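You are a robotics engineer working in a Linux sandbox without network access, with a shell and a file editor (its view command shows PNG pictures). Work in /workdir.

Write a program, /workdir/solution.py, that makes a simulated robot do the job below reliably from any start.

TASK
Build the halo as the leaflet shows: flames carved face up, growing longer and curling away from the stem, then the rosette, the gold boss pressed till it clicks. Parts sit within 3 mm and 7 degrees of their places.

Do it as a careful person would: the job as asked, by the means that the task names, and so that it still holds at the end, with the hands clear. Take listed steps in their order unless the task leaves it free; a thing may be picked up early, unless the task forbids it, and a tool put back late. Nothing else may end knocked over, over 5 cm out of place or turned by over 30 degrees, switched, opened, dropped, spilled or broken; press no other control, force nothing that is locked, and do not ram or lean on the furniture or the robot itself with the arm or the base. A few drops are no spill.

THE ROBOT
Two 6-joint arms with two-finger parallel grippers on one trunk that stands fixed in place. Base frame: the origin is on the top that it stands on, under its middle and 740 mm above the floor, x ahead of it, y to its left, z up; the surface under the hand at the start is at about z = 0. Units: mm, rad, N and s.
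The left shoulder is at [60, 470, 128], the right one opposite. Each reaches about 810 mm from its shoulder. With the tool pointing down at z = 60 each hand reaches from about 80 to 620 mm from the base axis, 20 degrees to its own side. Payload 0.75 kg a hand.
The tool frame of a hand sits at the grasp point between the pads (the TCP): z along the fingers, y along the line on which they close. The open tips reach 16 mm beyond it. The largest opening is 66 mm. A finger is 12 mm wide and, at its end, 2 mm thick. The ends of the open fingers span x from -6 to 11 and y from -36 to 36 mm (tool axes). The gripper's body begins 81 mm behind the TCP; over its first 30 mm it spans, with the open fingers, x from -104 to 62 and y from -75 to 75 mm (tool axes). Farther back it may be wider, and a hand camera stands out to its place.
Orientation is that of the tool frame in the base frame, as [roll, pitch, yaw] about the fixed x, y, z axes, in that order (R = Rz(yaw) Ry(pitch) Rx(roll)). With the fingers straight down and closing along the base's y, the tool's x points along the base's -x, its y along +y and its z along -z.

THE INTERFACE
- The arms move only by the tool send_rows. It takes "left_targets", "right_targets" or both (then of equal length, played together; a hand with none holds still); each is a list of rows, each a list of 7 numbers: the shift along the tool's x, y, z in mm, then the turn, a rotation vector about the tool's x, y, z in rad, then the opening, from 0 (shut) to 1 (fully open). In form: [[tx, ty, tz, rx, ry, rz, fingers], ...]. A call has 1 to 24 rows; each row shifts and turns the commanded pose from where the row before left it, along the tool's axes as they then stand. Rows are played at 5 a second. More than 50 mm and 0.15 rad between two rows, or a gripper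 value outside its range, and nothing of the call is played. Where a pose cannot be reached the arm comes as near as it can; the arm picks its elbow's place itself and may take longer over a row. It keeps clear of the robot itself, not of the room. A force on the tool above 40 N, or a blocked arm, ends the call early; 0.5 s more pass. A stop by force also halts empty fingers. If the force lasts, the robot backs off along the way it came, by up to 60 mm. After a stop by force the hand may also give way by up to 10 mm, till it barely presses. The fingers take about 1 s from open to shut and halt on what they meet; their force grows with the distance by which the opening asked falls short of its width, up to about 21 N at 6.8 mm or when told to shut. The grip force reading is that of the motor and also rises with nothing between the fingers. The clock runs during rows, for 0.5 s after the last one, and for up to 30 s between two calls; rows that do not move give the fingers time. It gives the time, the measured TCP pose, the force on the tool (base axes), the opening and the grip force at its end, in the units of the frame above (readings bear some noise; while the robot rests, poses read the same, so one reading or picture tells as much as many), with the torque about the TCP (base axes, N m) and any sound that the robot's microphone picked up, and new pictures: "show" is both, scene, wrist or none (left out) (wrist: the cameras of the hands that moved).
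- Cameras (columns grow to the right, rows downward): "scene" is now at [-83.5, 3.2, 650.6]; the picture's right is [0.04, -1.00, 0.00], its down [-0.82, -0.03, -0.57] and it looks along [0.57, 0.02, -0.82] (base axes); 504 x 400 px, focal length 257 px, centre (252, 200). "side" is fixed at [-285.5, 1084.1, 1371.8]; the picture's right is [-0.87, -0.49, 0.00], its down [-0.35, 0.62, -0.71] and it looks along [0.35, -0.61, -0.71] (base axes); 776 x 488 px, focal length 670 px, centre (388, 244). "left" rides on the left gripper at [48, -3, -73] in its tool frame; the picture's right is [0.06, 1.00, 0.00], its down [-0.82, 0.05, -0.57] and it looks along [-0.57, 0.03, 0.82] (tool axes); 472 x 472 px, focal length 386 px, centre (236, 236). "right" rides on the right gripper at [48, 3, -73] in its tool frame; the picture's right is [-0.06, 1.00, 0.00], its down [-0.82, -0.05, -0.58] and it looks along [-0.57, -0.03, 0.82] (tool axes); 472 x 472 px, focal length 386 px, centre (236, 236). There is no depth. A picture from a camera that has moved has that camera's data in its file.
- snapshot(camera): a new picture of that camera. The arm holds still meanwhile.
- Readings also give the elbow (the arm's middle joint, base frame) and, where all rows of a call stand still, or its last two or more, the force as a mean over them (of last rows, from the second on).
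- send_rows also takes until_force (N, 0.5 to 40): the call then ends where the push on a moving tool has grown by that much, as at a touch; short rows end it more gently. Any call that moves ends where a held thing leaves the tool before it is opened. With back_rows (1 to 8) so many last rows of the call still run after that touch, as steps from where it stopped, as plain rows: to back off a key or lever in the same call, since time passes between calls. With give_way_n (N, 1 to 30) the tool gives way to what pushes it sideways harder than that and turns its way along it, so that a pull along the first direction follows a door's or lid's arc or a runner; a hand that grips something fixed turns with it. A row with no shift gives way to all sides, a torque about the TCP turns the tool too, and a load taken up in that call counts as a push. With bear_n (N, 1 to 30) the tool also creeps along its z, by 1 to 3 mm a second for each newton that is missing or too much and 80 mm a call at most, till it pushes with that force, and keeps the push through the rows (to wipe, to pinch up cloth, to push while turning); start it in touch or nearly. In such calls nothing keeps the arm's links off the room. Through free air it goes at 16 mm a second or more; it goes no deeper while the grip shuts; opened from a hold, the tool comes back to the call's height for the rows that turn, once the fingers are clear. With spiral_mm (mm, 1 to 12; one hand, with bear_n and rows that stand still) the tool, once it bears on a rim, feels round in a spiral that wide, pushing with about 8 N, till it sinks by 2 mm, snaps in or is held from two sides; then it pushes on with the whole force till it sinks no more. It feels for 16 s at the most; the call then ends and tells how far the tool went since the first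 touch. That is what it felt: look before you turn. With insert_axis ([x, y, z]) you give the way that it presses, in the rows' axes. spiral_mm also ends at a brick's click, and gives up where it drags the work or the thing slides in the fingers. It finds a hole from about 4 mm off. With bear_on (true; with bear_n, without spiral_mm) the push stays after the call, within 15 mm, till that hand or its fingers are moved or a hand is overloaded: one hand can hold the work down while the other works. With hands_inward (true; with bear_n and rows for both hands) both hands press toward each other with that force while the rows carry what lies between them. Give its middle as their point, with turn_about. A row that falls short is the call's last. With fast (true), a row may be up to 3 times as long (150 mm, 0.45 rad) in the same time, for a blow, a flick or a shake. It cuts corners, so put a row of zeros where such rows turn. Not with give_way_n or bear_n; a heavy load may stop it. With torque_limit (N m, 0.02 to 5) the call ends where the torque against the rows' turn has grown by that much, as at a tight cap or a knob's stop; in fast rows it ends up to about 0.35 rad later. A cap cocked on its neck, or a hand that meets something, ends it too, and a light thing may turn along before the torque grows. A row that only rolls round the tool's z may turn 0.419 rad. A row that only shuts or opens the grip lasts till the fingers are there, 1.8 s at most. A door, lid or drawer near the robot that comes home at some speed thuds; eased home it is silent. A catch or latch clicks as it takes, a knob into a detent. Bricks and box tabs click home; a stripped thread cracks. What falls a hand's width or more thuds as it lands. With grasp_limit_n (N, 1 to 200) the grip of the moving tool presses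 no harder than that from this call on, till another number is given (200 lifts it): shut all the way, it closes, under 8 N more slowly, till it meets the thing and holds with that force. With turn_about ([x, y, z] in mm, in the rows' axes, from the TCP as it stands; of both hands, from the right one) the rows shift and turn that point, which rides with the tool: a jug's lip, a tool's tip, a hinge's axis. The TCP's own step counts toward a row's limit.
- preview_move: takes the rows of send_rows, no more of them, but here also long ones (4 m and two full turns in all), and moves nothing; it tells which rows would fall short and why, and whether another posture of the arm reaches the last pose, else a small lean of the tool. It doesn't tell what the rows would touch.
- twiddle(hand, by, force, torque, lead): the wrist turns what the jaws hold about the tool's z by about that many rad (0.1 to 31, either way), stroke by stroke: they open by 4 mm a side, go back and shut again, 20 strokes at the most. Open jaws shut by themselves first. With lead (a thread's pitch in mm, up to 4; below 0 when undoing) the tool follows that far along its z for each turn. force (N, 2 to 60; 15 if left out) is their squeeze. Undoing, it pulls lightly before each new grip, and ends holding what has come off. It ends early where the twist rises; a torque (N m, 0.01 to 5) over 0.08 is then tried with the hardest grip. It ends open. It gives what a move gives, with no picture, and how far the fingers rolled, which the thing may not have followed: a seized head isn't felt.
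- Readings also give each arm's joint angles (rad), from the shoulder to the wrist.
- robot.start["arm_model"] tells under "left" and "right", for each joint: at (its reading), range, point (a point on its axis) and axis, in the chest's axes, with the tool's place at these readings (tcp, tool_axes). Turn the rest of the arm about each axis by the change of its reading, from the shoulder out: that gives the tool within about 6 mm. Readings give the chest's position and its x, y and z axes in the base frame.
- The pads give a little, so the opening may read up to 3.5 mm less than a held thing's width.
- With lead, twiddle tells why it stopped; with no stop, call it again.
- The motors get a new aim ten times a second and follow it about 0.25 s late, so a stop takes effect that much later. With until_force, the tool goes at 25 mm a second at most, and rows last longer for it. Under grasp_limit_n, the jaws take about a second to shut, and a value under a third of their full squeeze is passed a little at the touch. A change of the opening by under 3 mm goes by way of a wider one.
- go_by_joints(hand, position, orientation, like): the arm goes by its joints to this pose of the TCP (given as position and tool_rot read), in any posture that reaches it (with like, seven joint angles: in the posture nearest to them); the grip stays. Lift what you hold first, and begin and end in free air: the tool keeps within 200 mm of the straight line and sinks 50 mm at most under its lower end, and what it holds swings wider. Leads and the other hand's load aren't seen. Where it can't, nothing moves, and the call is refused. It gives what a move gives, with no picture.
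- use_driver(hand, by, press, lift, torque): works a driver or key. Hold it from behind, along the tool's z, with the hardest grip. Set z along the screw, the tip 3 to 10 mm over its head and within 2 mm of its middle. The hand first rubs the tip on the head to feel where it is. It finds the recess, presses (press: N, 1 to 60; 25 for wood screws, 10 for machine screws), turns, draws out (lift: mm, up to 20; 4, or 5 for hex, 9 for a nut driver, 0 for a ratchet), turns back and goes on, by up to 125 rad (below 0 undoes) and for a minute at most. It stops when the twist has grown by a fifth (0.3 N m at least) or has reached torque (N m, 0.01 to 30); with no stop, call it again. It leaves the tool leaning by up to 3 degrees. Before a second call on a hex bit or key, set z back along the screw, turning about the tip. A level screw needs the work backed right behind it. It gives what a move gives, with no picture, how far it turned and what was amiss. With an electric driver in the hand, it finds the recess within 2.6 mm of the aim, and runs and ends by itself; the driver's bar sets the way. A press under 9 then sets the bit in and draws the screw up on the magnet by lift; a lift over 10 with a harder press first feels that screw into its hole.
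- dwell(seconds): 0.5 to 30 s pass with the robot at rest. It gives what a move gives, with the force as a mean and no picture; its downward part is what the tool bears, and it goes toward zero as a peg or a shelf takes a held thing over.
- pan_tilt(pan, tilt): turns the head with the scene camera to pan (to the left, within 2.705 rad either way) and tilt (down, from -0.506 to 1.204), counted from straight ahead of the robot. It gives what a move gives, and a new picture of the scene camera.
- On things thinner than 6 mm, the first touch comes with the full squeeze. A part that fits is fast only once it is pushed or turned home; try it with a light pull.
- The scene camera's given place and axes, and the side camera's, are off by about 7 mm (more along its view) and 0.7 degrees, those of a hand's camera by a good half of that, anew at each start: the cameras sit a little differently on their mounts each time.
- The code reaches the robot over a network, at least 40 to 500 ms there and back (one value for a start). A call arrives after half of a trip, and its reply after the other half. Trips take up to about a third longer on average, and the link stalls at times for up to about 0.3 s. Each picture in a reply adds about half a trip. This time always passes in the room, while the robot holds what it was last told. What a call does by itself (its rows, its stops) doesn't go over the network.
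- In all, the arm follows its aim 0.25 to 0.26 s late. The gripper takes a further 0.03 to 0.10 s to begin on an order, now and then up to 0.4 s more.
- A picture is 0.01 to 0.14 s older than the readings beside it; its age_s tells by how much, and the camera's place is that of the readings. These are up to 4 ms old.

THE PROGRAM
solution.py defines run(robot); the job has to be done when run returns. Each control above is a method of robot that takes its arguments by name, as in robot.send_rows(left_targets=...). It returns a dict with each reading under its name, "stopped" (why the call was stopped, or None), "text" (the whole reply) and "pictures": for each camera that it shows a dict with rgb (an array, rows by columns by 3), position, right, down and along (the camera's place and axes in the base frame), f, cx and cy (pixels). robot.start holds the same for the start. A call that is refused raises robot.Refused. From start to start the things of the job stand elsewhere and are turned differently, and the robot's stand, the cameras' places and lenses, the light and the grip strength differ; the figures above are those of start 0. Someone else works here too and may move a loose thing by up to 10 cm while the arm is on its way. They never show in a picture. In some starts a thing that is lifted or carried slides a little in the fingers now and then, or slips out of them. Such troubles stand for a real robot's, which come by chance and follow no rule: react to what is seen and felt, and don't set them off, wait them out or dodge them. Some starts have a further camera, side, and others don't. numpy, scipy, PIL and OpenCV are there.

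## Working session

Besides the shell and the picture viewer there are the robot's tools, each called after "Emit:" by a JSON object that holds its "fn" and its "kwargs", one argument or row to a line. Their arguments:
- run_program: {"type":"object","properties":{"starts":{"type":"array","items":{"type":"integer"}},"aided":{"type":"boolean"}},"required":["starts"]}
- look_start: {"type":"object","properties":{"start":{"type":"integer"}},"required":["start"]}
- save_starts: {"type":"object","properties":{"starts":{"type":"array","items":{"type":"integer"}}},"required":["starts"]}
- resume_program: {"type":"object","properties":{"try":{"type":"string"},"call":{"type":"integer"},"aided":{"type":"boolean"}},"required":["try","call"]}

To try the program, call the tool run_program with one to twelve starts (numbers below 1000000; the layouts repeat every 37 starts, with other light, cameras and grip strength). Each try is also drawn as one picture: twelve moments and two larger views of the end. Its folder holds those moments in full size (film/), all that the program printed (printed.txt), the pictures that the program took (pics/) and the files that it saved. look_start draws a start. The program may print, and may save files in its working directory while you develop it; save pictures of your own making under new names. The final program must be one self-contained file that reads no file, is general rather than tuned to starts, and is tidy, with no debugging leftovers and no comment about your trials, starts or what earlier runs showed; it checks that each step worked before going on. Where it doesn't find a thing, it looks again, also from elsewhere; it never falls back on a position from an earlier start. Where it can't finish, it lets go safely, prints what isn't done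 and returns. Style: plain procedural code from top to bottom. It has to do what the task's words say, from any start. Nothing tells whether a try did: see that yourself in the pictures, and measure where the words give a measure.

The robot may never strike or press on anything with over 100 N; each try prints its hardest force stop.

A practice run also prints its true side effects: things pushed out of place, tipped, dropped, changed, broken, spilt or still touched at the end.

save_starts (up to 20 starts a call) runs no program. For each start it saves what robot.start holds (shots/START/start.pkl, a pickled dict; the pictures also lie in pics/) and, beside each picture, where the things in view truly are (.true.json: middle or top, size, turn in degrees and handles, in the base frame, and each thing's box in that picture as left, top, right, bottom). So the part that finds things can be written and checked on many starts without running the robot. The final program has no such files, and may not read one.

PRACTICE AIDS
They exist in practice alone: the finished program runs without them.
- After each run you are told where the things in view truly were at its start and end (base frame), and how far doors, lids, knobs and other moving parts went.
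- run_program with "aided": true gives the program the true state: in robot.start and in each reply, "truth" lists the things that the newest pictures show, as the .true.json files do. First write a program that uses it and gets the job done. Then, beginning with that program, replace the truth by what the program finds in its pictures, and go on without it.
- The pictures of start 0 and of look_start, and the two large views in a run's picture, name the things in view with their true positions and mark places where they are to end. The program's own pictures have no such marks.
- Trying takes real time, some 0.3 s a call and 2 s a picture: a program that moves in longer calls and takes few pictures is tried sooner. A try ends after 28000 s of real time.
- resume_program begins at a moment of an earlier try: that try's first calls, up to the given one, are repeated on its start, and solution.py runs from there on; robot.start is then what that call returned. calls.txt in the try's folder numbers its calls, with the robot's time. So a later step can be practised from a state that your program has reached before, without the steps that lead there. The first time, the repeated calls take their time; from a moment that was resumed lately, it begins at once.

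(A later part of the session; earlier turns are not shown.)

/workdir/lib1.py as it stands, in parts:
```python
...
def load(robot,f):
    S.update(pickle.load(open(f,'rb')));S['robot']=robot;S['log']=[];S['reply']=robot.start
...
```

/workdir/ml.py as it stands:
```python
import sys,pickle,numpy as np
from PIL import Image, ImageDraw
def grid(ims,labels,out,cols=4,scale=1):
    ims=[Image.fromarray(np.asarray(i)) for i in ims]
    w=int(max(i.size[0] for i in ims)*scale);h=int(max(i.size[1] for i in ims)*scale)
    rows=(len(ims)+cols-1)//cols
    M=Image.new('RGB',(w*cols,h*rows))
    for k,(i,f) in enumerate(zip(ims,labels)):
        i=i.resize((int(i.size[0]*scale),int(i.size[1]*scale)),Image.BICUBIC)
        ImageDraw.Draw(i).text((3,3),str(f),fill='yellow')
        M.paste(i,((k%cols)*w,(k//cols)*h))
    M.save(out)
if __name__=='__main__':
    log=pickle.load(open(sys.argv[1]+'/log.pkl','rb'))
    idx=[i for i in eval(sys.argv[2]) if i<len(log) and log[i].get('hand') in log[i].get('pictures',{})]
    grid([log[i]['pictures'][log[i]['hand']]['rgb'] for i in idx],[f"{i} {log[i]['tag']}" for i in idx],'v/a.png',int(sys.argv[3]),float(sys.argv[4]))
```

```bash
cd /workdir && cat p/d_find.py; ls runs | tail -5; ls runs/025* ; ls v | head -50; cat lg.sh ed.py
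```

```text
# ---------------------------------------------------------------- finding the parts

CALIBRATION_SPREAD = np.r_[0.03, 0.02, 0.02, 0.06, 0.03, 0.03, 3, 3, 4, 0.007, 0.007, 0.007]
DISC_VIEWS = ((260, 0, 0.3), (200, 1, -0.15), (200, 2.4, 0.3), (180, -0.7, 0.2), (200, -2.4, 0))


def middle(name):
    return apply(ROOM['at'][name], PART[name]['centre'])


def loose():
    """The parts that are known to lie loose on the table."""
    return [name for name in ROOM['at'] if name != DISC and name not in ROOM['fitted']]


def nearest_hands(point):
    return sorted(SIDE, key=lambda hand: norm((SHOULDER[hand] - point)[:2]))


def look_at(hand, point, distance, yaw=0., tilt=0.3):
    """A picture of a point by the hand's camera, from as near to this viewpoint as the arm gets; or None."""
    sighted = ARM[hand]['mount'][:3, 3] + distance * np.array([-0.47, 0, 0.88])
    for share in (1, 0.75, 0.5, 0):
        for lean in (0, 0.2, -0.2, 0.4, -0.4, 0.6):
            axes = rz(azimuth(hand, point)) @ ry(-lean) @ rz(yaw * share) @ DOWN @ ry(tilt)
            pose = frame(point) @ axes @ frame(-sighted)
            if (pose @ TIP)[2, 3] > TRAVEL_HEIGHT and reaches(hand, pose, 4):
                if ARM[hand]['hold'] is None:
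                    ARM[hand]['grip'] = FULL_OPENING
                travel(hand, pose, look=True, still=3)
                return hand_view(hand)
    return None


def head_view():
    for hand in SIDE:
        if not ARM[hand]['parked']:
            park(hand)
    reply = ROOM['robot'].pan_tilt(pan=0., tilt=1.1)
    picture = reply['pictures']['scene']
    dbg_truth(reply) #dbg
    dbg_other('head') #dbg
    view = view_of(picture, ROOM['head error'] @ camera_pose(picture))
    map_table(view)
    return view


def calibrate():
    """Finds the joint offsets and camera mounts of both arms that explain all their sightings of the disc."""
    first = {'left': 0, 'right': 12}

    def misfit(x):
        terms = [x[:24] / np.tile(CALIBRATION_SPREAD, 2)]
        for hand, q, seen, weight, spot in ROOM['sightings']:
            c, disc = x[first[hand]:][:12], flat(*x[24 + 3 * spot:][:3])
            error = weight @ twist(inv(forward(hand, q + c[:6]) @ mount(hand, c) @ seen) @ disc)
            terms.append(error / (1 + error @ error / 16) ** 0.25)
        return np.concatenate(terms)

    start = np.concatenate([ARM['left']['calibration'], ARM['right']['calibration'], *ROOM['spots']])
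    scale = np.r_[CALIBRATION_SPREAD, CALIBRATION_SPREAD, [3, 3, 0.03] * len(ROOM['spots'])]
    x = least_squares(misfit, start, x_scale=scale, max_nfev=12).x
    for hand in SIDE:
        ARM[hand]['calibration'] = x[first[hand]:][:12]
    ROOM['spots'] = list(x[24:].reshape(-1, 3))
    ROOM['at'][DISC] = flat(*ROOM['spots'][-1])
    dbg_note('   cal', misfit(x)[24:].std().round(2), x[:24] / np.tile([.01745] * 6 + [1] * 3 + [.01745] * 3, 2), x[-3:] * [1, 1, 57.3]) #dbg


def calibrate_head(view, patches):
    """Corrects the head camera's pose, so that the patches it sees fall on the parts that the hands have measured."""
    pairs = [(blob['place'], middle(name)) for blob in patches for name in loose()
             if norm(blob['place'] - middle(name)) < 30 and 0.75 < blob['area'] / PART[name]['area'] < 2.4]
    if len(pairs) < 6:
        return
    seen, measured = np.moveaxis(pairs, 1, 0)
    pixels, spread = project(view['lens'], apply(inv(view['pose']), seen)), np.repeat([8, 0.012], 3)

    def misfit(x):
        pose = view['pose'] @ frame(x[:3], turn(x[3:]))
        return np.r_[x / spread, (project(view['lens'], apply(inv(pose), measured)) - pixels).ravel()]

    x = least_squares(misfit, np.zeros(6), x_scale=spread, loss='soft_l1').x
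    ROOM['head error'] = view['pose'] @ frame(x[:3], turn(x[3:])) @ inv(view['pose']) @ ROOM['head error']
    dbg_note('   head cal', len(pairs), show6(x), misfit(np.zeros(6))[6:].std().round(2), misfit(x)[6:].std().round(2), 'wall', ROOM['right wall'], ROOM['back wall'], [int(np.interp(y, *ROOM['foot'])) for y in range(-300, 400, 50)]) #dbg


def measure_halo(hand, viewpoint=DISC_VIEWS[0], reach=60):
    """Looks at the halo, as far as it is built, from a viewpoint. Gives the fit with the arm's angles, or None."""
    view = look_at(hand, middle(DISC), *viewpoint)
    if view is None:
        return None
    model = halo_model([name for name in ROOM['fitted'] if name in FLAMES])
    rough = slide(view, model, ROOM['at'][DISC], reach, np.arange(-0.2, 0.21, 0.05), (0.93, 1, 1.07))
    found = fit(view, model, rough, (30, 30, 30, 0.1, 0.1, 0.1), (14, 10, 6, 4, 3, 2, 2))
    dbg_note('   disc', found['count'], round(found['share'], 2), show6(twist(inv(ROOM['at'][DISC]) @ found['pose']))) #dbg
    return dict(found, q=view['q']) if good(found) and found['count'] >= 120 else None


def study_disc(viewpoints):
    """Looks at the bare disc from these viewpoints with both hands, and calibrates the arms on it."""
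    disc, sure = ROOM['at'][DISC], 0
    ROOM['spots'].append(np.r_[disc[:2, 3], heading(disc)])
    for hand in nearest_hands(disc[:3, 3]):
        for viewpoint in viewpoints:
            earlier = sum(sighting[0] == hand for sighting in ROOM['sightings'])
            found = measure_halo(hand, viewpoint, 60 if earlier else 110)
            if found is None or (sure > 1 and earlier > 2 and norm(gap(found['pose'], ROOM['at'][DISC])[:2]) > 20):
                continue
            covariance = 4 * inv(found['information']) + np.diag(np.repeat([0.25, 0.0015], 3) ** 2)
            weight = np.linalg.cholesky(inv(covariance)).T
            ROOM['sightings'].append((hand, found['q'], found['seen'], weight, len(ROOM['spots']) - 1))
            calibrate()
            sure += 1
    return sure >= len(viewpoints)


def move_halo(disc):
    ROOM['at'].update({name: place_of(name, disc) for name in [DISC] + ROOM['fitted']})


def pinpoint_halo():
    """Measures the halo's pose with a hand's camera, from near where it is thought to be."""
    for viewpoint in DISC_VIEWS[:2]:
        for hand in nearest_hands(middle(DISC)):
            found = measure_halo(hand, viewpoint)
            if found is not None:
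                move_halo(level(found['pose']))
                return True
    return False


def spot_halo(view):
    """The halo's rough pose in the head camera's picture, or None."""
    if DISC not in ROOM['at']:
        matches = [match for threshold in (0.17, 0.13, 0.22) for blob in blobs(view, threshold)
                   for match in likeness(view, blob, [DISC]) if match[0] > 0.65]
        return max(matches, key=lambda match: match[0])[2] if matches else None
    model, disc = halo_model(ROOM['fitted']), ROOM['at'][DISC]
    near = (10, (-0.1, -0.05, 0, 0.05, 0.1))
    for searches in ([near], [(55, np.arange(-3.1, 3.1, 0.1)), near]):
        rough = disc
        for reach, angles in searches:
            rough = slide(view, model, rough, reach, angles)
            place = on_table(view, project(view['lens'], (inv(view['pose']) @ rough)[:3, 3]), 0)
            rough = flat(place[0], place[1], heading(rough))
        if norm(gap(rough, disc)[:3]) < 12:
            break
    return rough


def find_disc():
    """Finds the bare disc with the head camera, and calibrates the arms and the head camera on it."""
    for _ in range(3):
        rough = spot_halo(head_view())
        if rough is not None:
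            ROOM['at'][DISC] = rough
            if study_disc(DISC_VIEWS):
                ROOM['head error'] = frame(gap(ROOM['at'][DISC], rough)[:3]) @ ROOM['head error']
                return True
            del ROOM['at'][DISC]
    return False


def forget(name):
    """Notes that a part no longer lies where it did."""
    ROOM['last'][name] = ROOM['at'].pop(name)


def resting(pose):
    """A measured pose put flat on the table, unless the part clearly leans on something."""
    return level(pose) if slant(pose) < 0.1 and pose[2, 3] < 9 else pose


def explained(place):
    """Whether a patch seen at this place is a known part."""
    return any(norm((middle(name) - place)[:2]) < (45 if name == DISC else 17) for name in ROOM['at'])


def others_in(view, name):
    """The pixels taken up by all known parts but this one."""
    mask = np.zeros_like(view['hidden'])
    for other, pose in ROOM['at'].items():
        if other != name and norm((middle(other) - view['pose'][:3, 3])[:2]) < 280:
            mask |= cover(view, PART[other], pose, 13)
    return mask


def background(view, name):
    """The view tuned to a part, and the pixels against which its outline cannot be told."""
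    return tuned(view, name), 0 if name in (ROSETTE, BOSS) else others_in(view, name)


def inspect(place):
    """Looks down on a place and notes every loose part that is in full view, and any that was lost there."""
    views = (look_at(hand, place, 260) for hand in nearest_hands(place))
    view, told = next((view for view in views if view is not None), None), [DISC, *ROOM['fitted']]
    if view is None:
        return
    for threshold in (0.17, 0.26):
        for blob in blobs(view, threshold):
            if blob['whole'] and not explained(blob['place']) and norm((blob['place'] - place)[:2]) < 220:
                name, pose = identify(view, blob) or (DISC, None)
                if name not in told:
                    ROOM['at'][name] = level(pose)
                    told.append(name)
                    dbg_note('   found', name, show6(twist(pose)), name in DBG.get('truth',{}) and 'err '+show6(gap(pose,dbg_pose(DBG['truth'][name])))) #dbg
    for name in [name for name in ROOM['last'] if name not in ROOM['at']]:
        tuned_view, known = background(view, name)
        pose = make_out(tuned_view, name, known)
        if pose is not None:
            ROOM['at'][name] = resting(pose)
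            say('made out', name, show6(twist(pose))) #dbg


def survey(wanted):
    """Brings the places of the halo and the parts up to date. Sweeps the table if one of those wanted is missing."""
    view = head_view()
    rough = spot_halo(view)
    if rough is None:
        return False
    error = gap(rough, ROOM['at'].get(DISC, shift(0, 0, 99)))
    dbg_note('   head sees halo', show6(error)) #dbg
    if norm(error[:3]) > 12 or abs(error[5]) > 0.15:
        say('halo moved', show6(error)) #dbg
        move_halo(rough)
        pinpoint_halo()
    patches = blobs(view, 0.17, cover(view, halo_model(ROOM['fitted']), rough, 7))
    for blob in sorted(patches, key=lambda blob: blob['place'][1]):
        familiar = any(norm(blob['place'] - stray) < 15 for stray, _ in ROOM['strays'])
        if not explained(blob['place']) and not familiar and blob['area'] < 7000:
            inspect(blob['place'])
    calibrate_head(view, patches)
    ROOM['strays'] = [(blob['place'], np.sqrt(blob['area'] / 3)) for blob in patches if not explained(blob['place'])]
    places = ([ROOM['last'][name][:3, 3] for name in wanted if name in ROOM['last']] + [middle(DISC)]
              + [stray for stray, _ in ROOM['strays']]
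              + [np.array([x, y, 7.]) for y in (-400, -240, -80, 80, 240, 400) for x in (150, 320, 490)])
    for place in places:
        if any(name not in ROOM['at'] for name in wanted):
            say('sweep', place, [(name,dbg_tell(name)) for name in wanted if name not in ROOM['at']]) #dbg
            inspect(place)
    return all(name in ROOM['at'] for name in wanted)


def sight(hand, name):
    """Measures a loose part from close by, near where it is thought to lie. Gives its pose, or None."""
    view, part, pose = hand_view(hand), PART[name], ROOM['at'][name]
    hidden, tilt = others_in(view, name), 0.01 + 0.3 * slant(pose)
    if pose[2, 3] > 5:
        view, hidden = background(view, name)
    rough = slide(view, part, pose, 60, np.arange(-0.15, 0.16, 0.05), hidden=hidden)
    found = fit(view, part, pose, (15, 15, 1.5 + 20 * slant(pose), tilt, tilt, 0.2), (10, 8, 5, 3, 2, 2), hidden, rough)
    dbg_note('   sight', name, found['count'], round(found['share'], 2), show6(twist(inv(pose) @ found['pose']))) #dbg
    return found['pose'] if good(found) else None


022_start6
023_start24
024_start24
025_start5
025_start6
runs/025_start5:
calls.txt
film
film.png
log.txt
pics
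printed.txt
solution.py
state076.pkl
state102.pkl
state141.pkl
state162.pkl
state194.pkl
state213.pkl
state239.pkl
state275.pkl
state300.pkl
v005.jpg
v006.jpg
v007.jpg
v009.jpg
v010.jpg
v013.jpg
v014.jpg
v015.jpg
v017.jpg
v018.jpg
v023.jpg
v024.jpg
v025.jpg
v026.jpg
v029.jpg
v030.jpg
v031.jpg
v032.jpg
v033.jpg
v034.jpg
v038.jpg
v041.jpg
v042.jpg
v049.jpg
v052.jpg
v054.jpg
v059.jpg
v063.jpg
v064.jpg
v066.jpg
v067.jpg
v072.jpg
v073.jpg
v075.jpg
v076.jpg
v081.jpg
v084.jpg
v085.jpg
v090.jpg
v091.jpg
v092.jpg
v093.jpg
v094.jpg
v095.jpg
v096.jpg
v097.jpg
v098.jpg
v099.jpg
v102.jpg
v107.jpg
v111.jpg
v112.jpg
v115.jpg
v117.jpg
v120.jpg
v121.jpg
v122.jpg
v123.jpg
v126.jpg
v127.jpg
v128.jpg
v129.jpg
v130.jpg
v131.jpg
v132.jpg
v133.jpg
v136.jpg
v137.jpg
v141.jpg
v146.jpg
v149.jpg
v151.jpg
v154.jpg
v155.jpg
v156.jpg
v157.jpg
v158.jpg
v159.jpg
v162.jpg
v167.jpg
v170.jpg
v172.jpg
v180.jpg
v183.jpg
v185.jpg
v188.jpg
v189.jpg
v190.jpg
v191.jpg
v194.jpg
v198.jpg
v201.jpg
v203.jpg
v208.jpg
v209.jpg
v210.jpg
v211.jpg
v213.jpg
v217.jpg
v220.jpg
v221.jpg
v226.jpg
v227.jpg
v228.jpg
v229.jpg
v230.jpg
v231.jpg
v232.jpg
v233.jpg
v234.jpg
v235.jpg
v236.jpg
v239.jpg
v243.jpg
v246.jpg
v247.jpg
v255.jpg
v258.jpg
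v259.jpg
v264.jpg
v265.jpg
v266.jpg
v267.jpg
v268.jpg
v269.jpg
v270.jpg
v271.jpg
v272.jpg
v275.jpg
v280.jpg
v283.jpg
v284.jpg
v287.jpg
v288.jpg
v289.jpg
v290.jpg
v291.jpg
v292.jpg
v295.jpg
v296.jpg
v300.jpg
v304.jpg
v307.jpg
v308.jpg
v311.jpg
v312.jpg
v313.jpg
v314.jpg
v315.jpg
v316.jpg
v317.jpg
v318.jpg
v319.jpg
v320.jpg
v322.jpg
v323.jpg
v327.jpg
v331.jpg
v339.jpg

runs/025_start6:
calls.txt
film
film.png
log.txt
pics
printed.txt
solution.py
state093.pkl
state123.pkl
state147.pkl
state199.pkl
state227.pkl
state244.pkl
state285.pkl
state301.pkl
state322.pkl
state346.pkl
state367.pkl
v005.jpg
v006.jpg
v007.jpg
v009.jpg
v010.jpg
v013.jpg
v014.jpg
v015.jpg
v017.jpg
v018.jpg
v023.jpg
v024.jpg
v025.jpg
v028.jpg
v029.jpg
v030.jpg
v031.jpg
v032.jpg
v033.jpg
v037.jpg
v040.jpg
v043.jpg
v044.jpg
v055.jpg
v058.jpg
v060.jpg
v067.jpg
v070.jpg
v072.jpg
v077.jpg
v082.jpg
v083.jpg
v085.jpg
v086.jpg
v089.jpg
v090.jpg
v092.jpg
v093.jpg
v098.jpg
v101.jpg
v102.jpg
v107.jpg
v108.jpg
v109.jpg
v110.jpg
v111.jpg
v112.jpg
v113.jpg
v114.jpg
v115.jpg
v118.jpg
v119.jpg
v123.jpg
v127.jpg
v130.jpg
v132.jpg
v136.jpg
v137.jpg
v138.jpg
v139.jpg
v140.jpg
v141.jpg
v142.jpg
v143.jpg
v144.jpg
v147.jpg
v151.jpg
v160.jpg
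v169.jpg
v177.jpg
v178.jpg
v179.jpg
v182.jpg
v183.jpg
v186.jpg
v187.jpg
v188.jpg
v189.jpg
v190.jpg
v191.jpg
v192.jpg
v193.jpg
v194.jpg
v195.jpg
v196.jpg
v199.jpg
v204.jpg
v207.jpg
v209.jpg
v214.jpg
v215.jpg
v216.jpg
v217.jpg
v218.jpg
v219.jpg
v222.jpg
v223.jpg
v227.jpg
v231.jpg
v234.jpg
v235.jpg
v238.jpg
v239.jpg
v240.jpg
v241.jpg
v244.jpg
v248.jpg
v251.jpg
v252.jpg
v260.jpg
v263.jpg
v264.jpg
v267.jpg
v268.jpg
v269.jpg
v270.jpg
v271.jpg
v272.jpg
v273.jpg
v274.jpg
v275.jpg
v276.jpg
v277.jpg
v280.jpg
v281.jpg
v285.jpg
v289.jpg
v292.jpg
v293.jpg
v296.jpg
v297.jpg
v298.jpg
v301.jpg
v307.jpg
v310.jpg
v311.jpg
v316.jpg
v317.jpg
v318.jpg
v319.jpg
v322.jpg
v327.jpg
v329.jpg
v332.jpg
v333.jpg
v337.jpg
v338.jpg
v339.jpg
v340.jpg
v341.jpg
v342.jpg
v343.jpg
v346.jpg
v351.jpg
v354.jpg
v355.jpg
v358.jpg
v359.jpg
v360.jpg
v361.jpg
v362.jpg
v363.jpg
v364.jpg
v365.jpg
v367.jpg
v371.jpg
v372.jpg
v375.jpg
v376.jpg
v381.jpg
v382.jpg
v391.jpg
v392.jpg
v402.jpg
v403.jpg
v413.jpg
v414.jpg
v424.jpg
v428.jpg
v429.jpg
v430.jpg
v438.jpg
v439.jpg
v442.jpg
v447.jpg
v451.jpg
v456.jpg
v468.jpg
v469.jpg
v470.jpg
v471.jpg
v474.jpg
v479.jpg
v483.jpg
v488.jpg
a.png
b.png
leaf.png
m0.png
m1.png
m2.png
sc.png
t.png
tp1.txt
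tp2.txt
#!/bin/bash
# brief log of a run
grep -h "^##\|STOP\|head cal" $1/log.txt | grep -v "saved" | cut -c1-${2:-150}; cat $1/printed.txt | tail -8
import re
def sub(f,a,b,n=1):
    s=open('/workdir/p/'+f).read();assert s.count(a)>=1,(f,a);assert n==0 or s.count(a)==n,(f,a,s.count(a));open('/workdir/p/'+f,'w').write(s.replace(a,b))
def fn(f,name,new):
    s=open('/workdir/p/'+f).read();m=re.search(r'^def '+name+r'\(.*?(?=^\n\n\S|\Z)',s,re.S|re.M);assert m,name
    open('/workdir/p/'+f,'w').write(s[:m.start()]+new.strip('\n')+'\n'+s[m.end():])
```

View /workdir/v/leaf.png

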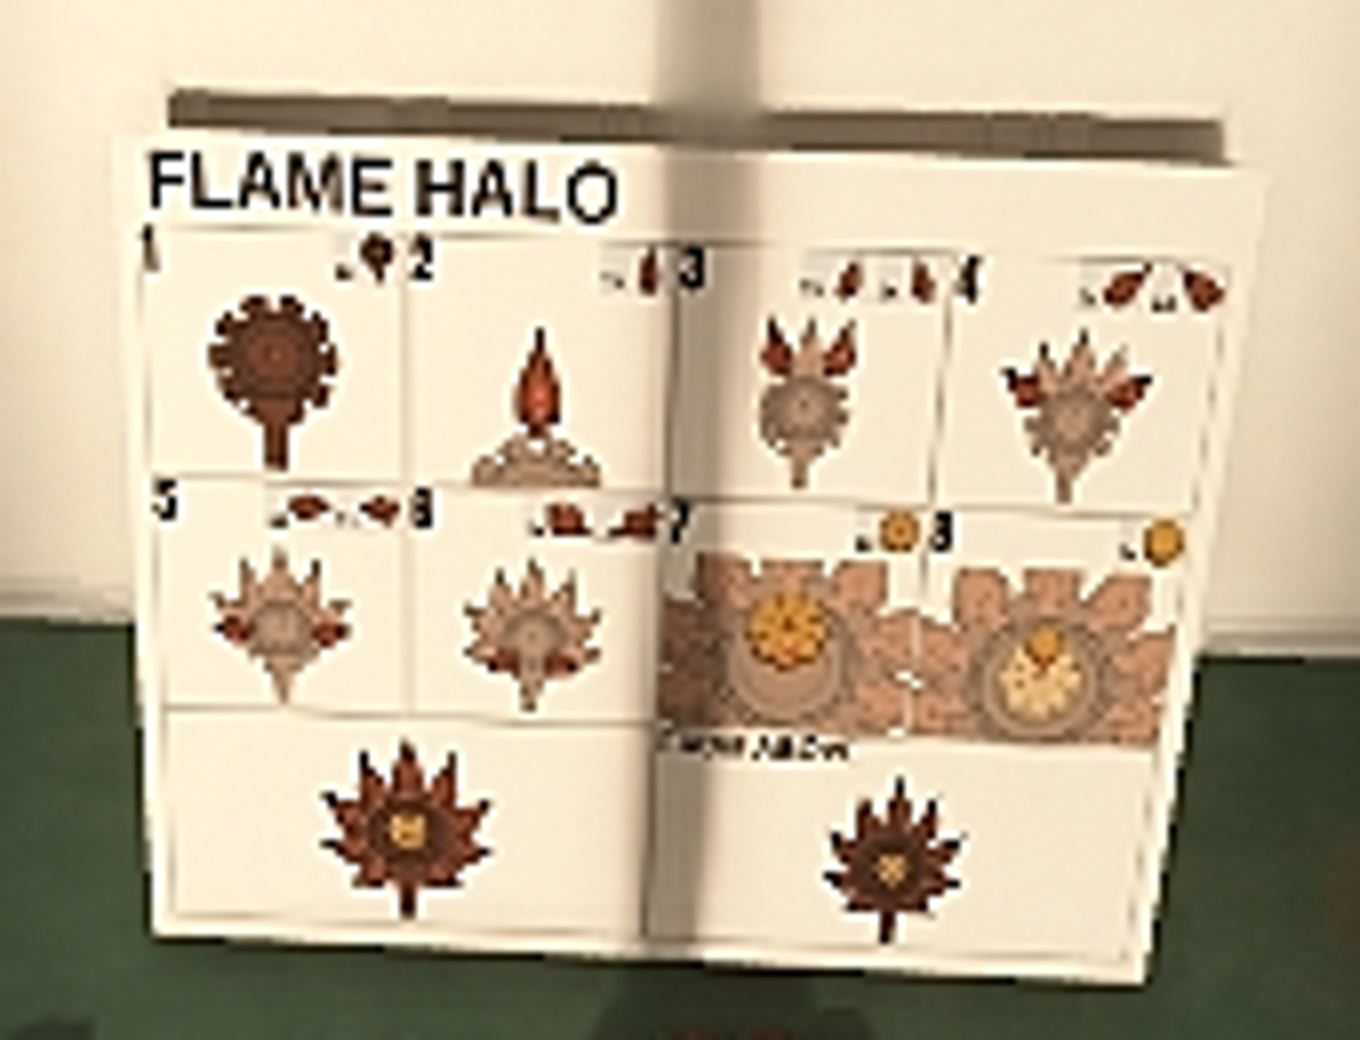

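```bash
cd /workdir && sed -n '/367 saved/,$p' runs/025_start6/log.txt | grep -v "miss\|like\|found\|head" | cut -c1-190 | head -130; tail -c 1500 runs/025_start6/calls.txt; cat runs/025_start6/printed.txt | tail
```

```text
## 367 saved rosette done
368 r t1233 [ 314.3 -450.   211. ] F [6.3, 1.2, 1.5] op 57.5    
## 369 pick boss left [3.0 -1.8 19.5 | 0.0 0.0 -30.0]
370 l t1236 [313.6 451.2 212.5] F [-0.2, 0.6, -0.5] op 42.9    
371 l t1240 [487.7 299.3  32.5] F [0.3, -0.7, 3.7] op 39.2 P   
   sight boss 146 1.0 [-1.8 -1.0 1.8 | 0.3 -0.1 5.6]
372 l t1242 [485.5 299.9  34.7] F [0.9, 0.0, -5.6] op 39.2 P   
   sight boss 149 0.99 [-0.2 0.1 1.9 | 0.2 -0.1 1.8]
373 l t1244 [486.6 300.1   5. ] F [1.3, -1.1, 4.0] op 39.2    
374 l t1246 [486.3 300.4   4.2] F [-3.7, 1.4, 3.6] op 20.5    
375 l t1248 [485.1 300.4  37.2] F [1.9, -0.7, -7.0] op 20.5 P   
   hold 60 0.88 [1.5 -0.4 -2.3 | 0.1 -0.5 0.0] vs grasp [1.2 -1.5 -1.1 | -0.0 -0.3 -0.2]
## 375 insert boss left
376 l t1254 [204.3 -11.4  79. ] F [-2.9, 12.6, -2.1] op 20.5 P   
   hold 67 1.0 [0.0 -0.5 0.2 | -0.3 0.2 1.6] vs grasp [1.2 -2.0 -0.9 | -0.3 -0.0 1.4]
   halo 201 0.81 [-1.1 -0.2 -1.1 | 0.2 -0.0 -0.1] [204.1 -11.7 -0.3 | 0.2 -0.0 21.0]
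377 l t1256 [204.7  -9.5  50. ] F [1.1, -1.1, 3.1] op 20.5    
378 l t1260 [205.3 -10.3  48.5] F [-1.2, 2.2, 0.2] op 20.5    
   off 0 L [1.2 -0.1 15.5 | -0.2 -0.4 -0.2] out 1.0 bias [-0.4  0.4 -1.7] grasp [1.2 -2.0 -0.9 | -0.3 -0.0 1.4]
379 l t1264 [205.3 -10.5  48. ] F [0.4, -5.5, 2.2] op 20.5    
   off 1 L [1.3 -0.3 15.0 | -0.3 -0.4 0.0] out 1.3 bias [-0.9  0.9 -3.2] grasp [1.2 -2.0 -0.9 | -0.3 -0.0 1.4]
380 l t1267 [204.5  -9.6  46.6] F [-0.9, 3.0, 1.0] op 20.5    
   off 2 L [0.2 -0.0 13.5 | -0.2 -0.2 -0.1] out 0.1 bias [-0.9  1.  -4. ] grasp [1.2 -2.0 -0.9 | -0.3 -0.0 1.4]
381 l t1272 [205.   -9.3  41.2] F [-0.8, 1.7, 1.4] op 20.5 P   
   tipping 75 0.99 vs grasp [0.7 -2.0 -0.9 | -0.4 4.5 1.3]
   halo 96 0.95 [0.3 0.4 -0.3 | 0.1 -0.0 -0.1] [204.2 -11.2 -0.6 | 0.1 0.0 20.9]
   off 3 P [0.7 0.5 8.2 | -0.2 4.1 -0.0] out 0.3 bias [-0.9  1.  -4. ] grasp [0.7 -2.0 -0.9 | -0.4 4.5 1.3]
382 l t1276 [204.2  -7.9  31.6] F [2.1, -5.0, -0.5] op 20.5 P   
   tipping 60 0.74 vs grasp [0.3 -2.0 -0.8 | -0.5 9.3 1.4]
   halo 82 0.93 [1.6 3.6 0.3 | -0.1 -0.0 0.1] [204.4 -7.3 -0.3 | -0.1 -0.0 21.0]
   off 4 P [1.3 -1.9 -1.6 | -0.0 5.3 0.4] out 2.2 bias [-0.9  1.  -4. ] grasp [0.3 -2.0 -0.8 | -0.5 9.3 1.4]
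383 l t1278 [204.5  -8.4  31.4] F [1.8, -7.0, 6.3] op 20.5    
## 383 bear 6 False [204.5  -8.4  31.4] [1.8, -7.0, 6.3]
384 l t1280 [204.9  -9.3  31.4] F [1.2, -5.0, 11.2] op 20.6    
## 384 bear 12 False [204.9  -9.3  31.4] [1.2, -5.0, 11.2]
385 l t1282 [205.3 -10.3  29.9] F [0.0, -1.5, 16.0] op 20.8    
## 385 bear 18 False [205.3 -10.3  29.9] [0.0, -1.5, 16.0]
386 l t1284 [205.7 -10.8  29.8] F [-0.6, 2.9, 20.9] op 20.8    
## 386 bear 24 False [205.7 -10.8  29.8] [-0.6, 2.9, 20.9]
387 l t1286 [206.2 -12.   29.6] F [-1.0, 4.0, 26.7] op 20.8    
## 387 bear 30 False [206.2 -12.   29.6] [-1.0, 4.0, 26.7]
388 l t1288 [206.8 -14.2  29.7] F [-3.0, 8.6, 32.6] op 20.8    
## 388 bear 36 False [206.8 -14.2  29.7] [-3.0, 8.6, 32.6]
389 l t1291 [204.6  -5.7  32.7] F [-2.6, 6.3, -3.0] op 20.7    
390 l t1292 [203.1  -6.1  33.7] F [-2.1, 6.6, -2.3] op 27.4    
391 l t1295 [203.5  -6.1  75.7] F [1.3, -2.3, -5.4] op 27.4 P   
   halo 207 0.82 [0.2 1.5 -0.1 | -0.1 0.1 -1.0] [204.1 -5.9 -0.4 | -0.1 0.0 20.0]
## 391 seated boss 138 0.93 [-0.1 0.4 2.1 | 0.9 -2.2 2.1]
392 l t1299 [204.2  -5.7  74.9] F [-2.8, 7.3, -0.9] op 0.0 P   
   halo 152 0.9 [-0.0 -0.1 -0.2 | -0.1 0.1 0.0] [204.1 -5.9 -0.6 | -0.1 0.1 20.0]
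393 l t1301 [204.6  -6.   52.5] F [-1.1, 0.8, 3.1] op 0.0    
394 l t1305 [205.   -6.7  47.6] F [-0.7, 2.2, 2.0] op 0.0    
395 l t1307 [205.8  -8.2  46.7] F [0.8, -2.7, 11.7] op 0.0    
## 395 bear 6 False [205.8  -8.2  46.7] [0.8, -2.7, 11.7]
396 l t1309 [205.9  -8.2  46.6] F [0.3, -0.6, 16.9] op 0.0    
## 396 bear 12 False [205.9  -8.2  46.6] [0.3, -0.6, 16.9]
397 l t1311 [206.5  -9.7  46.6] F [-1.3, 3.6, 21.3] op 0.0    
## 397 bear 18 False [206.5  -9.7  46.6] [-1.3, 3.6, 21.3]
398 l t1313 [207.  -11.   46.7] F [-2.0, 5.9, 28.7] op 0.0    
## 398 bear 24 False [207.  -11.   46.7] [-2.0, 5.9, 28.7]
399 l t1315 [207.4 -13.1  46.3] F [-1.3, 4.0, 35.8] op 0.0    
## 399 bear 30 False [207.4 -13.1  46.3] [-1.3, 4.0, 35.8]
400 l t1317 [205.2  -5.4  46.8] F [-3.2, 11.2, -1.1] op 0.0    
## 400 pressed boss [1.1 0.6 1.4 | -0.5 -0.2 -0.1]
401 l t1319 [204.5  -5.1  71.1] F [-0.3, 0.8, -5.6] op 0.0    
402 l t1321 [205.6  -6.9  73.4] F [4.9, -14.9, -1.4] op 39.0 P   
   halo 211 0.91 [-0.1 -2.8 -0.3 | 0.1 -0.1 0.0] [205.0 -8.6 -0.8 | 0.1 -0.1 20.1]
## 402 seated boss 143 0.92 [-0.0 0.4 1.5 | -0.6 -0.7 1.1]
403 l t1325 [205.7  -8.4  73.9] F [-3.5, 9.3, -0.7] op 0.0 P   
   halo 149 0.9 [0.3 0.0 0.2 | -0.1 0.2 -0.0] [205.3 -8.5 -0.7 | -0.1 0.2 20.0]
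404 l t1327 [205.9  -8.5  52.5] F [-0.3, 2.1, 2.9] op 0.0    
405 l t1331 [206.3  -9.1  47.2] F [-3.8, 10.3, -0.1] op 0.0    
406 l t1333 [206.5  -9.9  46.5] F [-2.1, 5.8, 8.2] op 0.0    
## 406 bear 6 False [206.5  -9.9  46.5] [-2.1, 5.8, 8.2]
407 l t1335 [207.3 -11.6  46.6] F [-0.6, -1.3, 16.7] op 0.0    
## 407 bear 12 False [207.3 -11.6  46.6] [-0.6, -1.3, 16.7]
408 l t1337 [207.7 -12.5  46.3] F [-1.1, 4.9, 21.3] op 0.0    
## 408 bear 18 False [207.7 -12.5  46.3] [-1.1, 4.9, 21.3]
409 l t1339 [208.  -13.8  46.4] F [-1.3, 4.0, 29.2] op 0.0    
## 409 bear 24 False [208.  -13.8  46.4] [-1.3, 4.0, 29.2]
410 l t1341 [208.3 -15.2  46.4] F [-2.1, 4.8, 33.8] op 0.0    
## 410 bear 30 False [208.3 -15.2  46.4] [-2.1, 4.8, 33.8]
411 l t1343 [206.6  -9.2  46.4] F [-3.7, 10.3, 0.2] op 0.0    
## 411 pressed boss [1.3 -0.6 1.1 | -0.5 -0.1 -0.1]
412 l t1345 [206.5  -6.9  68.2] F [0.3, -2.1, -5.6] op 0.0    
413 l t1347 [208.2  -6.   71.3] F [3.8, -14.3, -0.6] op 38.9 P   
   halo 197 0.93 [-0.4 -4.2 0.3 | 0.1 -0.1 0.1] [206.4 -12.6 -0.4 | 0.1 -0.0 20.2]
## 413 seated boss 148 0.96 [-0.1 0.1 1.1 | -0.7 -0.1 -0.8]
414 l t1351 [207.2 -11.9  76. ] F [-4.5, 13.0, -1.6] op 0.1 P   
   halo 130 0.76 [-0.0 0.3 0.3 | 0.0 -0.1 0.2] [206.2 -12.3 -0.1 | 0.1 -0.1 20.4]
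415 l t1353 [207.5 -12.4  53.9] F [0.4, -1.9, 3.9] op 0.1    
416 l t1357 [208.6 -13.8  47.3] F [0.2, 1.6, 1.3] op 0.1    
417 l t1359 [208.8 -14.3  46.5] F [1.0, -4.4, 9.5] op 0.1    
## 417 bear 6 False [208.8 -14.3  46.5] [1.0, -4.4, 9.5]
418 l t1361 [208.8 -14.3  46.5] F [-0.2, -1.5, 16.3] op 0.1    
## 418 bear 12 False [208.8 -14.3  46.5] [-0.2, -1.5, 16.3]
419 l t1363 [209.2 -15.6  46.6] F [-1.5, 4.0, 22.8] op 0.1    
## 419 bear 18 False [209.2 -15.6  46.6] [-1.5, 4.0, 22.8]
420 l t1365 [209.6 -16.5  46.6] F [-1.9, 4.6, 28.3] op 0.1    
## 420 bear 24 False [209.6 -16.5  46.6] [-1.9, 4.6, 28.3]
421 l t1367 [210.3 -18.3  46.3] F [-2.4, 5.9, 33.3] op 0.1    
## 421 bear 30 False [210.3 -18.3  46.3] [-2.4, 5.9, 33.3]
422 l t1369 [208.1 -12.   46.7] F [-2.9, 10.7, -1.0] op 0.1    
## 422 pressed boss [1.8 0.5 0.8 | -0.4 -0.1 -0.0]
423 l t1371 [207.1 -11.1  68.4] F [0.4, -2.4, -5.8] op 0.1    
424 l t1374 [212.5  -5.9  68.4] F [4.6, -14.5, -1.5] op 39.4 P   
   halo 221 0.91 [0.0 -3.3 -0.4 | 0.0 0.0 -0.1] [207.4 -15.3 -0.4 | 0.0 0.0 20.3]
## 424 seated boss 140 0.96 [-0.1 0.0 0.9 | -0.2 -0.5 5.8]
425 l t1379 [317.7 449.4 210.8] F [8.1, -1.4, 2.6] op 39.4    
427 r t1381 [ 311.7 -450.7  212.2] F [-5.3, -0.2, -4.4] op 57.5    
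428 r t1385 [ 497.  -349.9  154.3] F [-11.3, -2.5, -3.4] op 65.5 P   
## 428 sweep [203.8  -7.6  28.4] [('boss', ([210.0, -14.0, 38.0], 127.0, 'tilt', 0, [29.0, 46.0]))]
429 r t1389 [196.8 -41.6 186.2] F [-5.3, -15.7, -6.5] op 65.5 P   
   make out boss 0.73 0.84 171 [209.2 -13.6 25.3 | 0.9 -6.6 0.5]
   make out boss 0.74 0.85 164 [209.3 -13.4 23.1 | -1.5 -5.3 6.3]
   make out boss 0.73 0.84 171 [209.2 -13.6 25.3 | 0.0 -6.7 15.5]
   make out boss 0.74 0.85 164 [209.3 -13.4 23.1 | -2.2 -5.0 21.2]
## 429 sweep [198.1 -18.8   6.6] [('boss', ([210.0, -14.0, 38.0], 127.0, 'tilt', 0, [29.0, 46.0]))]
430 r t1392 [190.6 -51.8 163.7] F [6.6, 18.2, 4.3] op 65.5 P   
   make out boss 0.81 0.77 151 [209.7 -10.9 16.4 | -0.5 0.5 -4.9]
   make out boss 0.81 0.78 148 [209.7 -10.9 16.6 | -0.0 -0.2 9.4]
   make out boss 0.81 0.77 151 [209.7 -10.9 16.4 | -0.4 0.5 10.1]
   make out boss 0.81 0.78 148 [209.7 -10.9 16.6 | -0.0 -0.2 24.4]
## 430 made out boss [209.7 -10.9 16.6 | -0.0 -0.2 9.4]
## 430 nudge boss right [-15.3 -37.    0. ]
431 r t1399 [209.1 -10.4  46.9] F [-0.5, 1.5, 8.6] op 0.3    
432 r t1401 [210.2  -7.1  46.7] F [-3.8, -8.2, 35.0] op 0.3    
433 r t1405 [194.9 -47.4  23.1] F [2.5, 9.2, -1.2] op 0.3    
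434 r t1408 [194.2 -47.6  64.8] F [-0.6, 1.1, -5.4] op 0.3    
435 r t1412 [ 316.7 -448.6  212. ] F [6.7, 0.6, 2.6] op 0.3    
d_rows
435 1412.0 s send_rows
436 1413.1 s pan_tilt
437 1414.3 s go_by_joints
438 1419.6 s send_rows
439 1422.4 s send_rows
440 1427.0 s send_rows
441 1427.8 s go_by_joints
442 1430.9 s send_rows
443 1433.7 s send_rows
444 1434.5 s go_by_joints
445 1438.2 s send_rows
446 1441.3 s send_rows
447 1444.5 s send_rows
448 1448.9 s send_rows
449 1451.8 s send_rows
450 1454.8 s send_rows
451 1459.0 s send_rows
452 1462.3 s send_rows
453 1465.3 s send_rows
454 1469.0 s send_rows
455 1469.8 s go_by_joints
456 1474.3 s send_rows
457 1477.7 s send_rows
458 1480.6 s send_rows
459 1484.6 s send_rows
460 1487.6 s send_rows
461 1490.6 s send_rows
462 1494.5 s send_rows
463 1497.5 s send_rows
464 1500.6 s send_rows
465 1503.0 s send_rows
466 1504.1 s pan_tilt
467 1505.3 s go_by_joints
468 1508.6 s send_rows
469 1513.0 s send_rows
470 1515.8 s send_rows
471 1520.6 s send_rows
472 1523.5 s send_rows
473 1524.3 s go_by_joints
474 1526.9 s send_rows
475 1529.7 s send_rows
476 1530.5 s go_by_joints
477 1534.2 s send_rows
478 1537.3 s send_rows
479 1540.5 s send_rows
480 1544.9 s send_rows
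481 1547.9 s send_rows
482 1551.0 s send_rows
483 1555.2 s send_rows
484 1558.6 s send_rows
485 1561.5 s send_rows
486 1565.1 s send_rows
487 1565.9 s go_by_joints
488 1570.4 s send_rows
489 1573.8 s send_rows
490 1576.8 s send_rows
491 1580.7 s send_rows
492 1583.7 s send_rows
493 1586.6 s send_rows
494 1590.6 s send_rows
495 1593.5 s send_rows
496 1596.7 s send_rows
497 1599.1 s send_rows
498 1599.2 s snapshot
Not done: boss
```

```bash
cd /workdir && python3 -c "
import pickle,json,glob
s=pickle.load(open('shots/0/start.pkl','rb'));print([k for k in s]);print(s['text'][:1500])
for f in glob.glob('shots/0/pics/*scene*.true.json')[:1]:
    t=json.load(open(f))
    for x in (t if isinstance(t,list) else t.get('things',t)): print(str(x)[:330])
"; grep -il "sound\|thud\|heard" runs/*/printed.txt runs/*/log.txt | head; grep -h "TRUE" runs/025_start6/log.txt; cat e8.py
```

```text
['stopped', 'text', 'time', 'left_position', 'left_tool_rot', 'left_wrist_force', 'left_torque', 'left_opening', 'left_grip_force', 'left_joint angles', 'left_elbow', 'right_position', 'right_tool_rot', 'right_wrist_force', 'right_torque', 'right_opening', 'right_grip_force', 'right_joint angles', 'right_elbow', 'chest position', 'chest axes', 'head pan, tilt', 'pictures', 'arm_model']
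time: 0.0
left_position: [395.7, 470.6, 235.4]
left_tool_rot: [-3.14, -0.014, 3.142]
left_wrist_force: [-0.2, 0.5, -0.6]
left_torque: [0.0, 0.02, 0.02]
left_opening: 66.1
left_grip_force: 0.2
left_joint angles: [-0.002, -0.068, 0.0, 1.628, 0.002, 1.599, -0.003]
left_elbow: [97.6, 471.1, 428.9]
right_position: [328.4, -426.3, 240.2]
right_tool_rot: [-3.139, -0.011, -3.14]
right_wrist_force: [0.3, 0.5, 0.0]
right_torque: [-0.02, -0.01, -0.02]
right_opening: 66.1
right_grip_force: 0.0
right_joint angles: [0.162, -0.281, 0.0, 1.826, -0.002, 1.607, 0.159]
right_elbow: [35.5, -472.0, 430.3]
chest position: [-0.2, 0.1, 128.1]
chest axes: [[1.0, 0.0, 0.0], [0.0, 1.0, 0.0], [0.0, 0.0, 1.0]]
head pan, tilt: [0.042, 0.963]
{'name': 'halo disc', 'centre': [376.0, -36.0, 19.0], 'size': [137.0, 182.0, 38.0], 'yaw': -89.0, 'tilt': 0, 'foot_top_z': [0.0, 38.0], 'box': [250, 169, 293, 221]}
{'name': 'crown flame', 'centre': [186.0, -173.0, 8.0], 'size': [94.0, 40.0, 16.0], 'yaw': -125.0, 'tilt': 0, 'foot_top_z': [0.0, 16.0], 'box': [306, 241, 340, 266]}
{'name': 'left long flame', 'centre': [385.0, 131.0, 8.0], 'size': [81.0, 45.0, 16.0], 'yaw': 155.0, 'tilt': 0, 'foot_top_z': [0.0, 16.0], 'box': [204, 178, 228, 197]}
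{'name': 'right long flame', 'centre': [543.0, -360.0, 8.0], 'size': [81.0, 45.0, 16.0], 'yaw': -121.0, 'tilt': 0, 'foot_top_z': [0.0, 16.0], 'box': [354, 150, 381, 162]}
{'name': 'left medium flame', 'centre': [147.0, 108.0, 8.0], 'size': [69.0, 41.0, 16.0], 'yaw': 78.0, 'tilt': 0, 'foot_top_z': [0.0, 16.0], 'box': [205, 252, 229, 273]}
{'name': 'right medium flame', 'centre': [210.0, 351.0, 8.0], 'size': [69.0, 41.0, 16.0], 'yaw': -70.0, 'tilt': 0, 'foot_top_z': [0.0, 16.0], 'box': [116, 227, 144, 247]}
{'name': 'left short flame', 'centre': [346.0, -247.0, 8.0], 'size': [58.0, 40.0, 16.0], 'yaw': 21.0, 'tilt': 0, 'foot_top_z': [0.0, 16.0], 'box': [336, 195, 351, 215]}
{'name': 'right short flame', 'centre': [413.0, 258.0, 8.0], 'size': [58.0, 40.0, 16.0], 'yaw': 99.0, 'tilt': 0, 'foot_top_z': [0.0, 16.0], 'box': [169, 174, 189, 187]}
{'name': 'left tiny flame', 'centre': [228.0, 92.0, 8.0], 'size': [47.0, 40.0, 16.0], 'yaw': -72.0, 'tilt': 0, 'foot_top_z': [0.0, 16.0], 'box': [215, 228, 234, 243]}
{'name': 'right tiny flame', 'centre': [357.0, -359.0, 8.0], 'size': [47.0, 40.0, 16.0], 'yaw': 19.0, 'tilt': 0, 'foot_top_z': [0.0, 16.0], 'box': [370, 197, 388, 211]}
{'name': 'lotus rosette', 'centre': [232.0, -43.0, 7.0], 'size': [52.0, 52.0, 13.0], 'yaw': 48.0, 'tilt': 0, 'foot_top_z': [0.0, 13.0], 'box': [264, 227, 284, 246]}
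{'name': 'gold boss', 'centre': [439.0, 322.0, 9.0], 'size': [22.0, 22.0, 17.0], 'yaw': -112.0, 'tilt': 0, 'foot_top_z': [0.0, 17.0], 'box': [158, 170, 165, 177]}
{'name': 'lantern roof', 'centre': [365.0, 545.0, 32.0], 'size': [190.0, 165.0, 63.0], 'yaw': -90.0, 'tilt': 0, 'foot_top_z': [0.0, 63.0], 'box': [52, 166, 114, 212]}
{'name': 'bud finial', 'centre': [240.0, 450.0, 21.0], 'size': [28.0, 27.0, 41.0], 'yaw': -90.0, 'tilt': 0, 'foot_top_z': [0.0, 41.0], 'box': [91, 219, 105, 231]}
{'name': 'battery candle', 'centre': [240.0, 650.0, 31.0], 'size': [38.0, 38.0, 62.0], 'yaw': -90.0, 'tilt': 0, 'foot_top_z': [0.0, 62.0], 'box': [13, 211, 39, 230]}
{'name': 'lantern base', 'centre': [335.0, 790.0, 20.0], 'size': [174.0, 151.0, 40.0], 'yaw': -90.0, 'tilt': 0, 'foot_top_z': [0.0, 40.0], 'box': [0, 170, 31, 217]}
## 497 TRUE crown flame [0.8 -0.9 0.0 | 0.0 0.0 -0.0] tilt 0 [0.0, 16.0]
## 497 TRUE left long flame [0.5 -1.0 0.0 | 0.0 0.0 0.0] tilt 0 [0.0, 16.0]
## 497 TRUE right long flame [0.2 -0.0 0.0 | 0.0 0.0 -0.0] tilt 0 [0.0, 16.0]
## 497 TRUE left medium flame [0.3 -1.2 0.0 | 0.0 0.0 -1.0] tilt 0 [0.0, 16.0]
## 497 TRUE right medium flame [-0.3 0.4 0.0 | 0.0 0.0 -0.0] tilt 0 [0.0, 16.0]
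## 497 TRUE left short flame [0.1 -1.1 0.0 | 0.0 0.0 -1.0] tilt 0 [0.0, 16.0]
## 497 TRUE right short flame [-0.5 -0.5 0.0 | 0.0 0.0 -0.0] tilt 0 [0.0, 16.0]
## 497 TRUE left tiny flame [-0.8 -1.6 0.0 | 0.0 0.0 -1.0] tilt 0 [0.0, 16.0]
## 497 TRUE right tiny flame [-1.0 0.2 0.0 | 0.0 0.0 -1.0] tilt 0 [0.0, 16.0]
## 497 TRUE rosette [0.6 -0.1 0.0 | -0.0 -0.0 -1.0] tilt 0 [16.0, 29.0]
## 497 TRUE boss [0.6 -0.1 0.0 | 0.0 0.0 17.0] tilt 0 [29.0, 46.0]
ROUND=[False]
def send(hand, aims, still=2, look=False, **options):
    arm = ARM[hand]
    pose=arm.get('cmd',forward(hand,arm['aim']));steps=[]
    for q in aims:
        s=twist(inv(pose)@forward(hand,q))
        if ROUND[0]: s=np.r_[s[:3].round(1),s[3:].round(3)]
        pose=pose@frame(s[:3],turn(s[3:]));steps.append(s.tolist())
    arm['cmd']=pose
    steps += [[0.] * 6] * still
    rows = [step + [min(arm['grip'] / FULL_OPENING, 1.)] for step in steps]
    arm['aim'], complete = ([arm['aim'], *aims])[-1], True
    while rows and complete:
        reply = ROOM['robot'].send_rows(**{hand + '_targets': rows[:24]}, show='none', **options)
        rows, complete = rows[24:], not reply['stopped'] and 'out of reach' not in reply['text']
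        ROOM['reply'], arm['q'] = reply, inverse(hand, read_pose(reply, hand))
        dbg_call(hand, reply, complete)
    return complete
def gauge(hand,P,tag):
    E=[]
    for d in ((30,0,20),(-30,0,20),(0,30,20),(0,-30,20)):
        move(hand,shift(*d)@P,still=0);move(hand,P,8,still=2);E.append(gap(tool(hand),P))
    say('RES',tag,show6(np.mean(E,0)),show6(np.std(E,0)))
def run(robot):
    begin(robot)
    for h in SIDE: park(h)
    hand='right';ARM[hand].pop('cmd');P=shift(230,0,110)@DOWN
    travel(hand,P);gauge(hand,P,'first')
    for tag in ('stir','stir','rounded','rounded','empty','far','far rounded'):
        ROUND[0]='rounded' in tag
        for k in range(25):
            if tag=='empty': send(hand,[],still=1)
            elif 'far' in tag: move(hand,shift(0,-150*(k%2),0)@P@rz(2.*(k%2)),40,still=0)
            else: stir(hand,lifted(P,-3*(k%2)),1.6)
        gauge(hand,P,tag)
    print(ROOM['reply']['text'])
```

```bash
cd /workdir && python3 mm.py 3 1 runs/025_start6/v376.jpg runs/025_start6/v382.jpg runs/025_start6/v391.jpg runs/025_start6/v402.jpg runs/025_start6/v424.jpg runs/025_start6/v429.jpg; cat mm.py
```

```text
import sys,glob
from ml import grid
from PIL import Image
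import numpy as np
fs=[f for a in sys.argv[3:] for f in sorted(glob.glob(a))]
grid([np.array(Image.open(f).convert('RGB').resize((472,int(472*Image.open(f).size[1]/Image.open(f).size[0])),Image.LANCZOS)) for f in fs],[f.split('/')[-1] for f in fs],'v/a.png',int(sys.argv[1]),float(sys.argv[2]))
```

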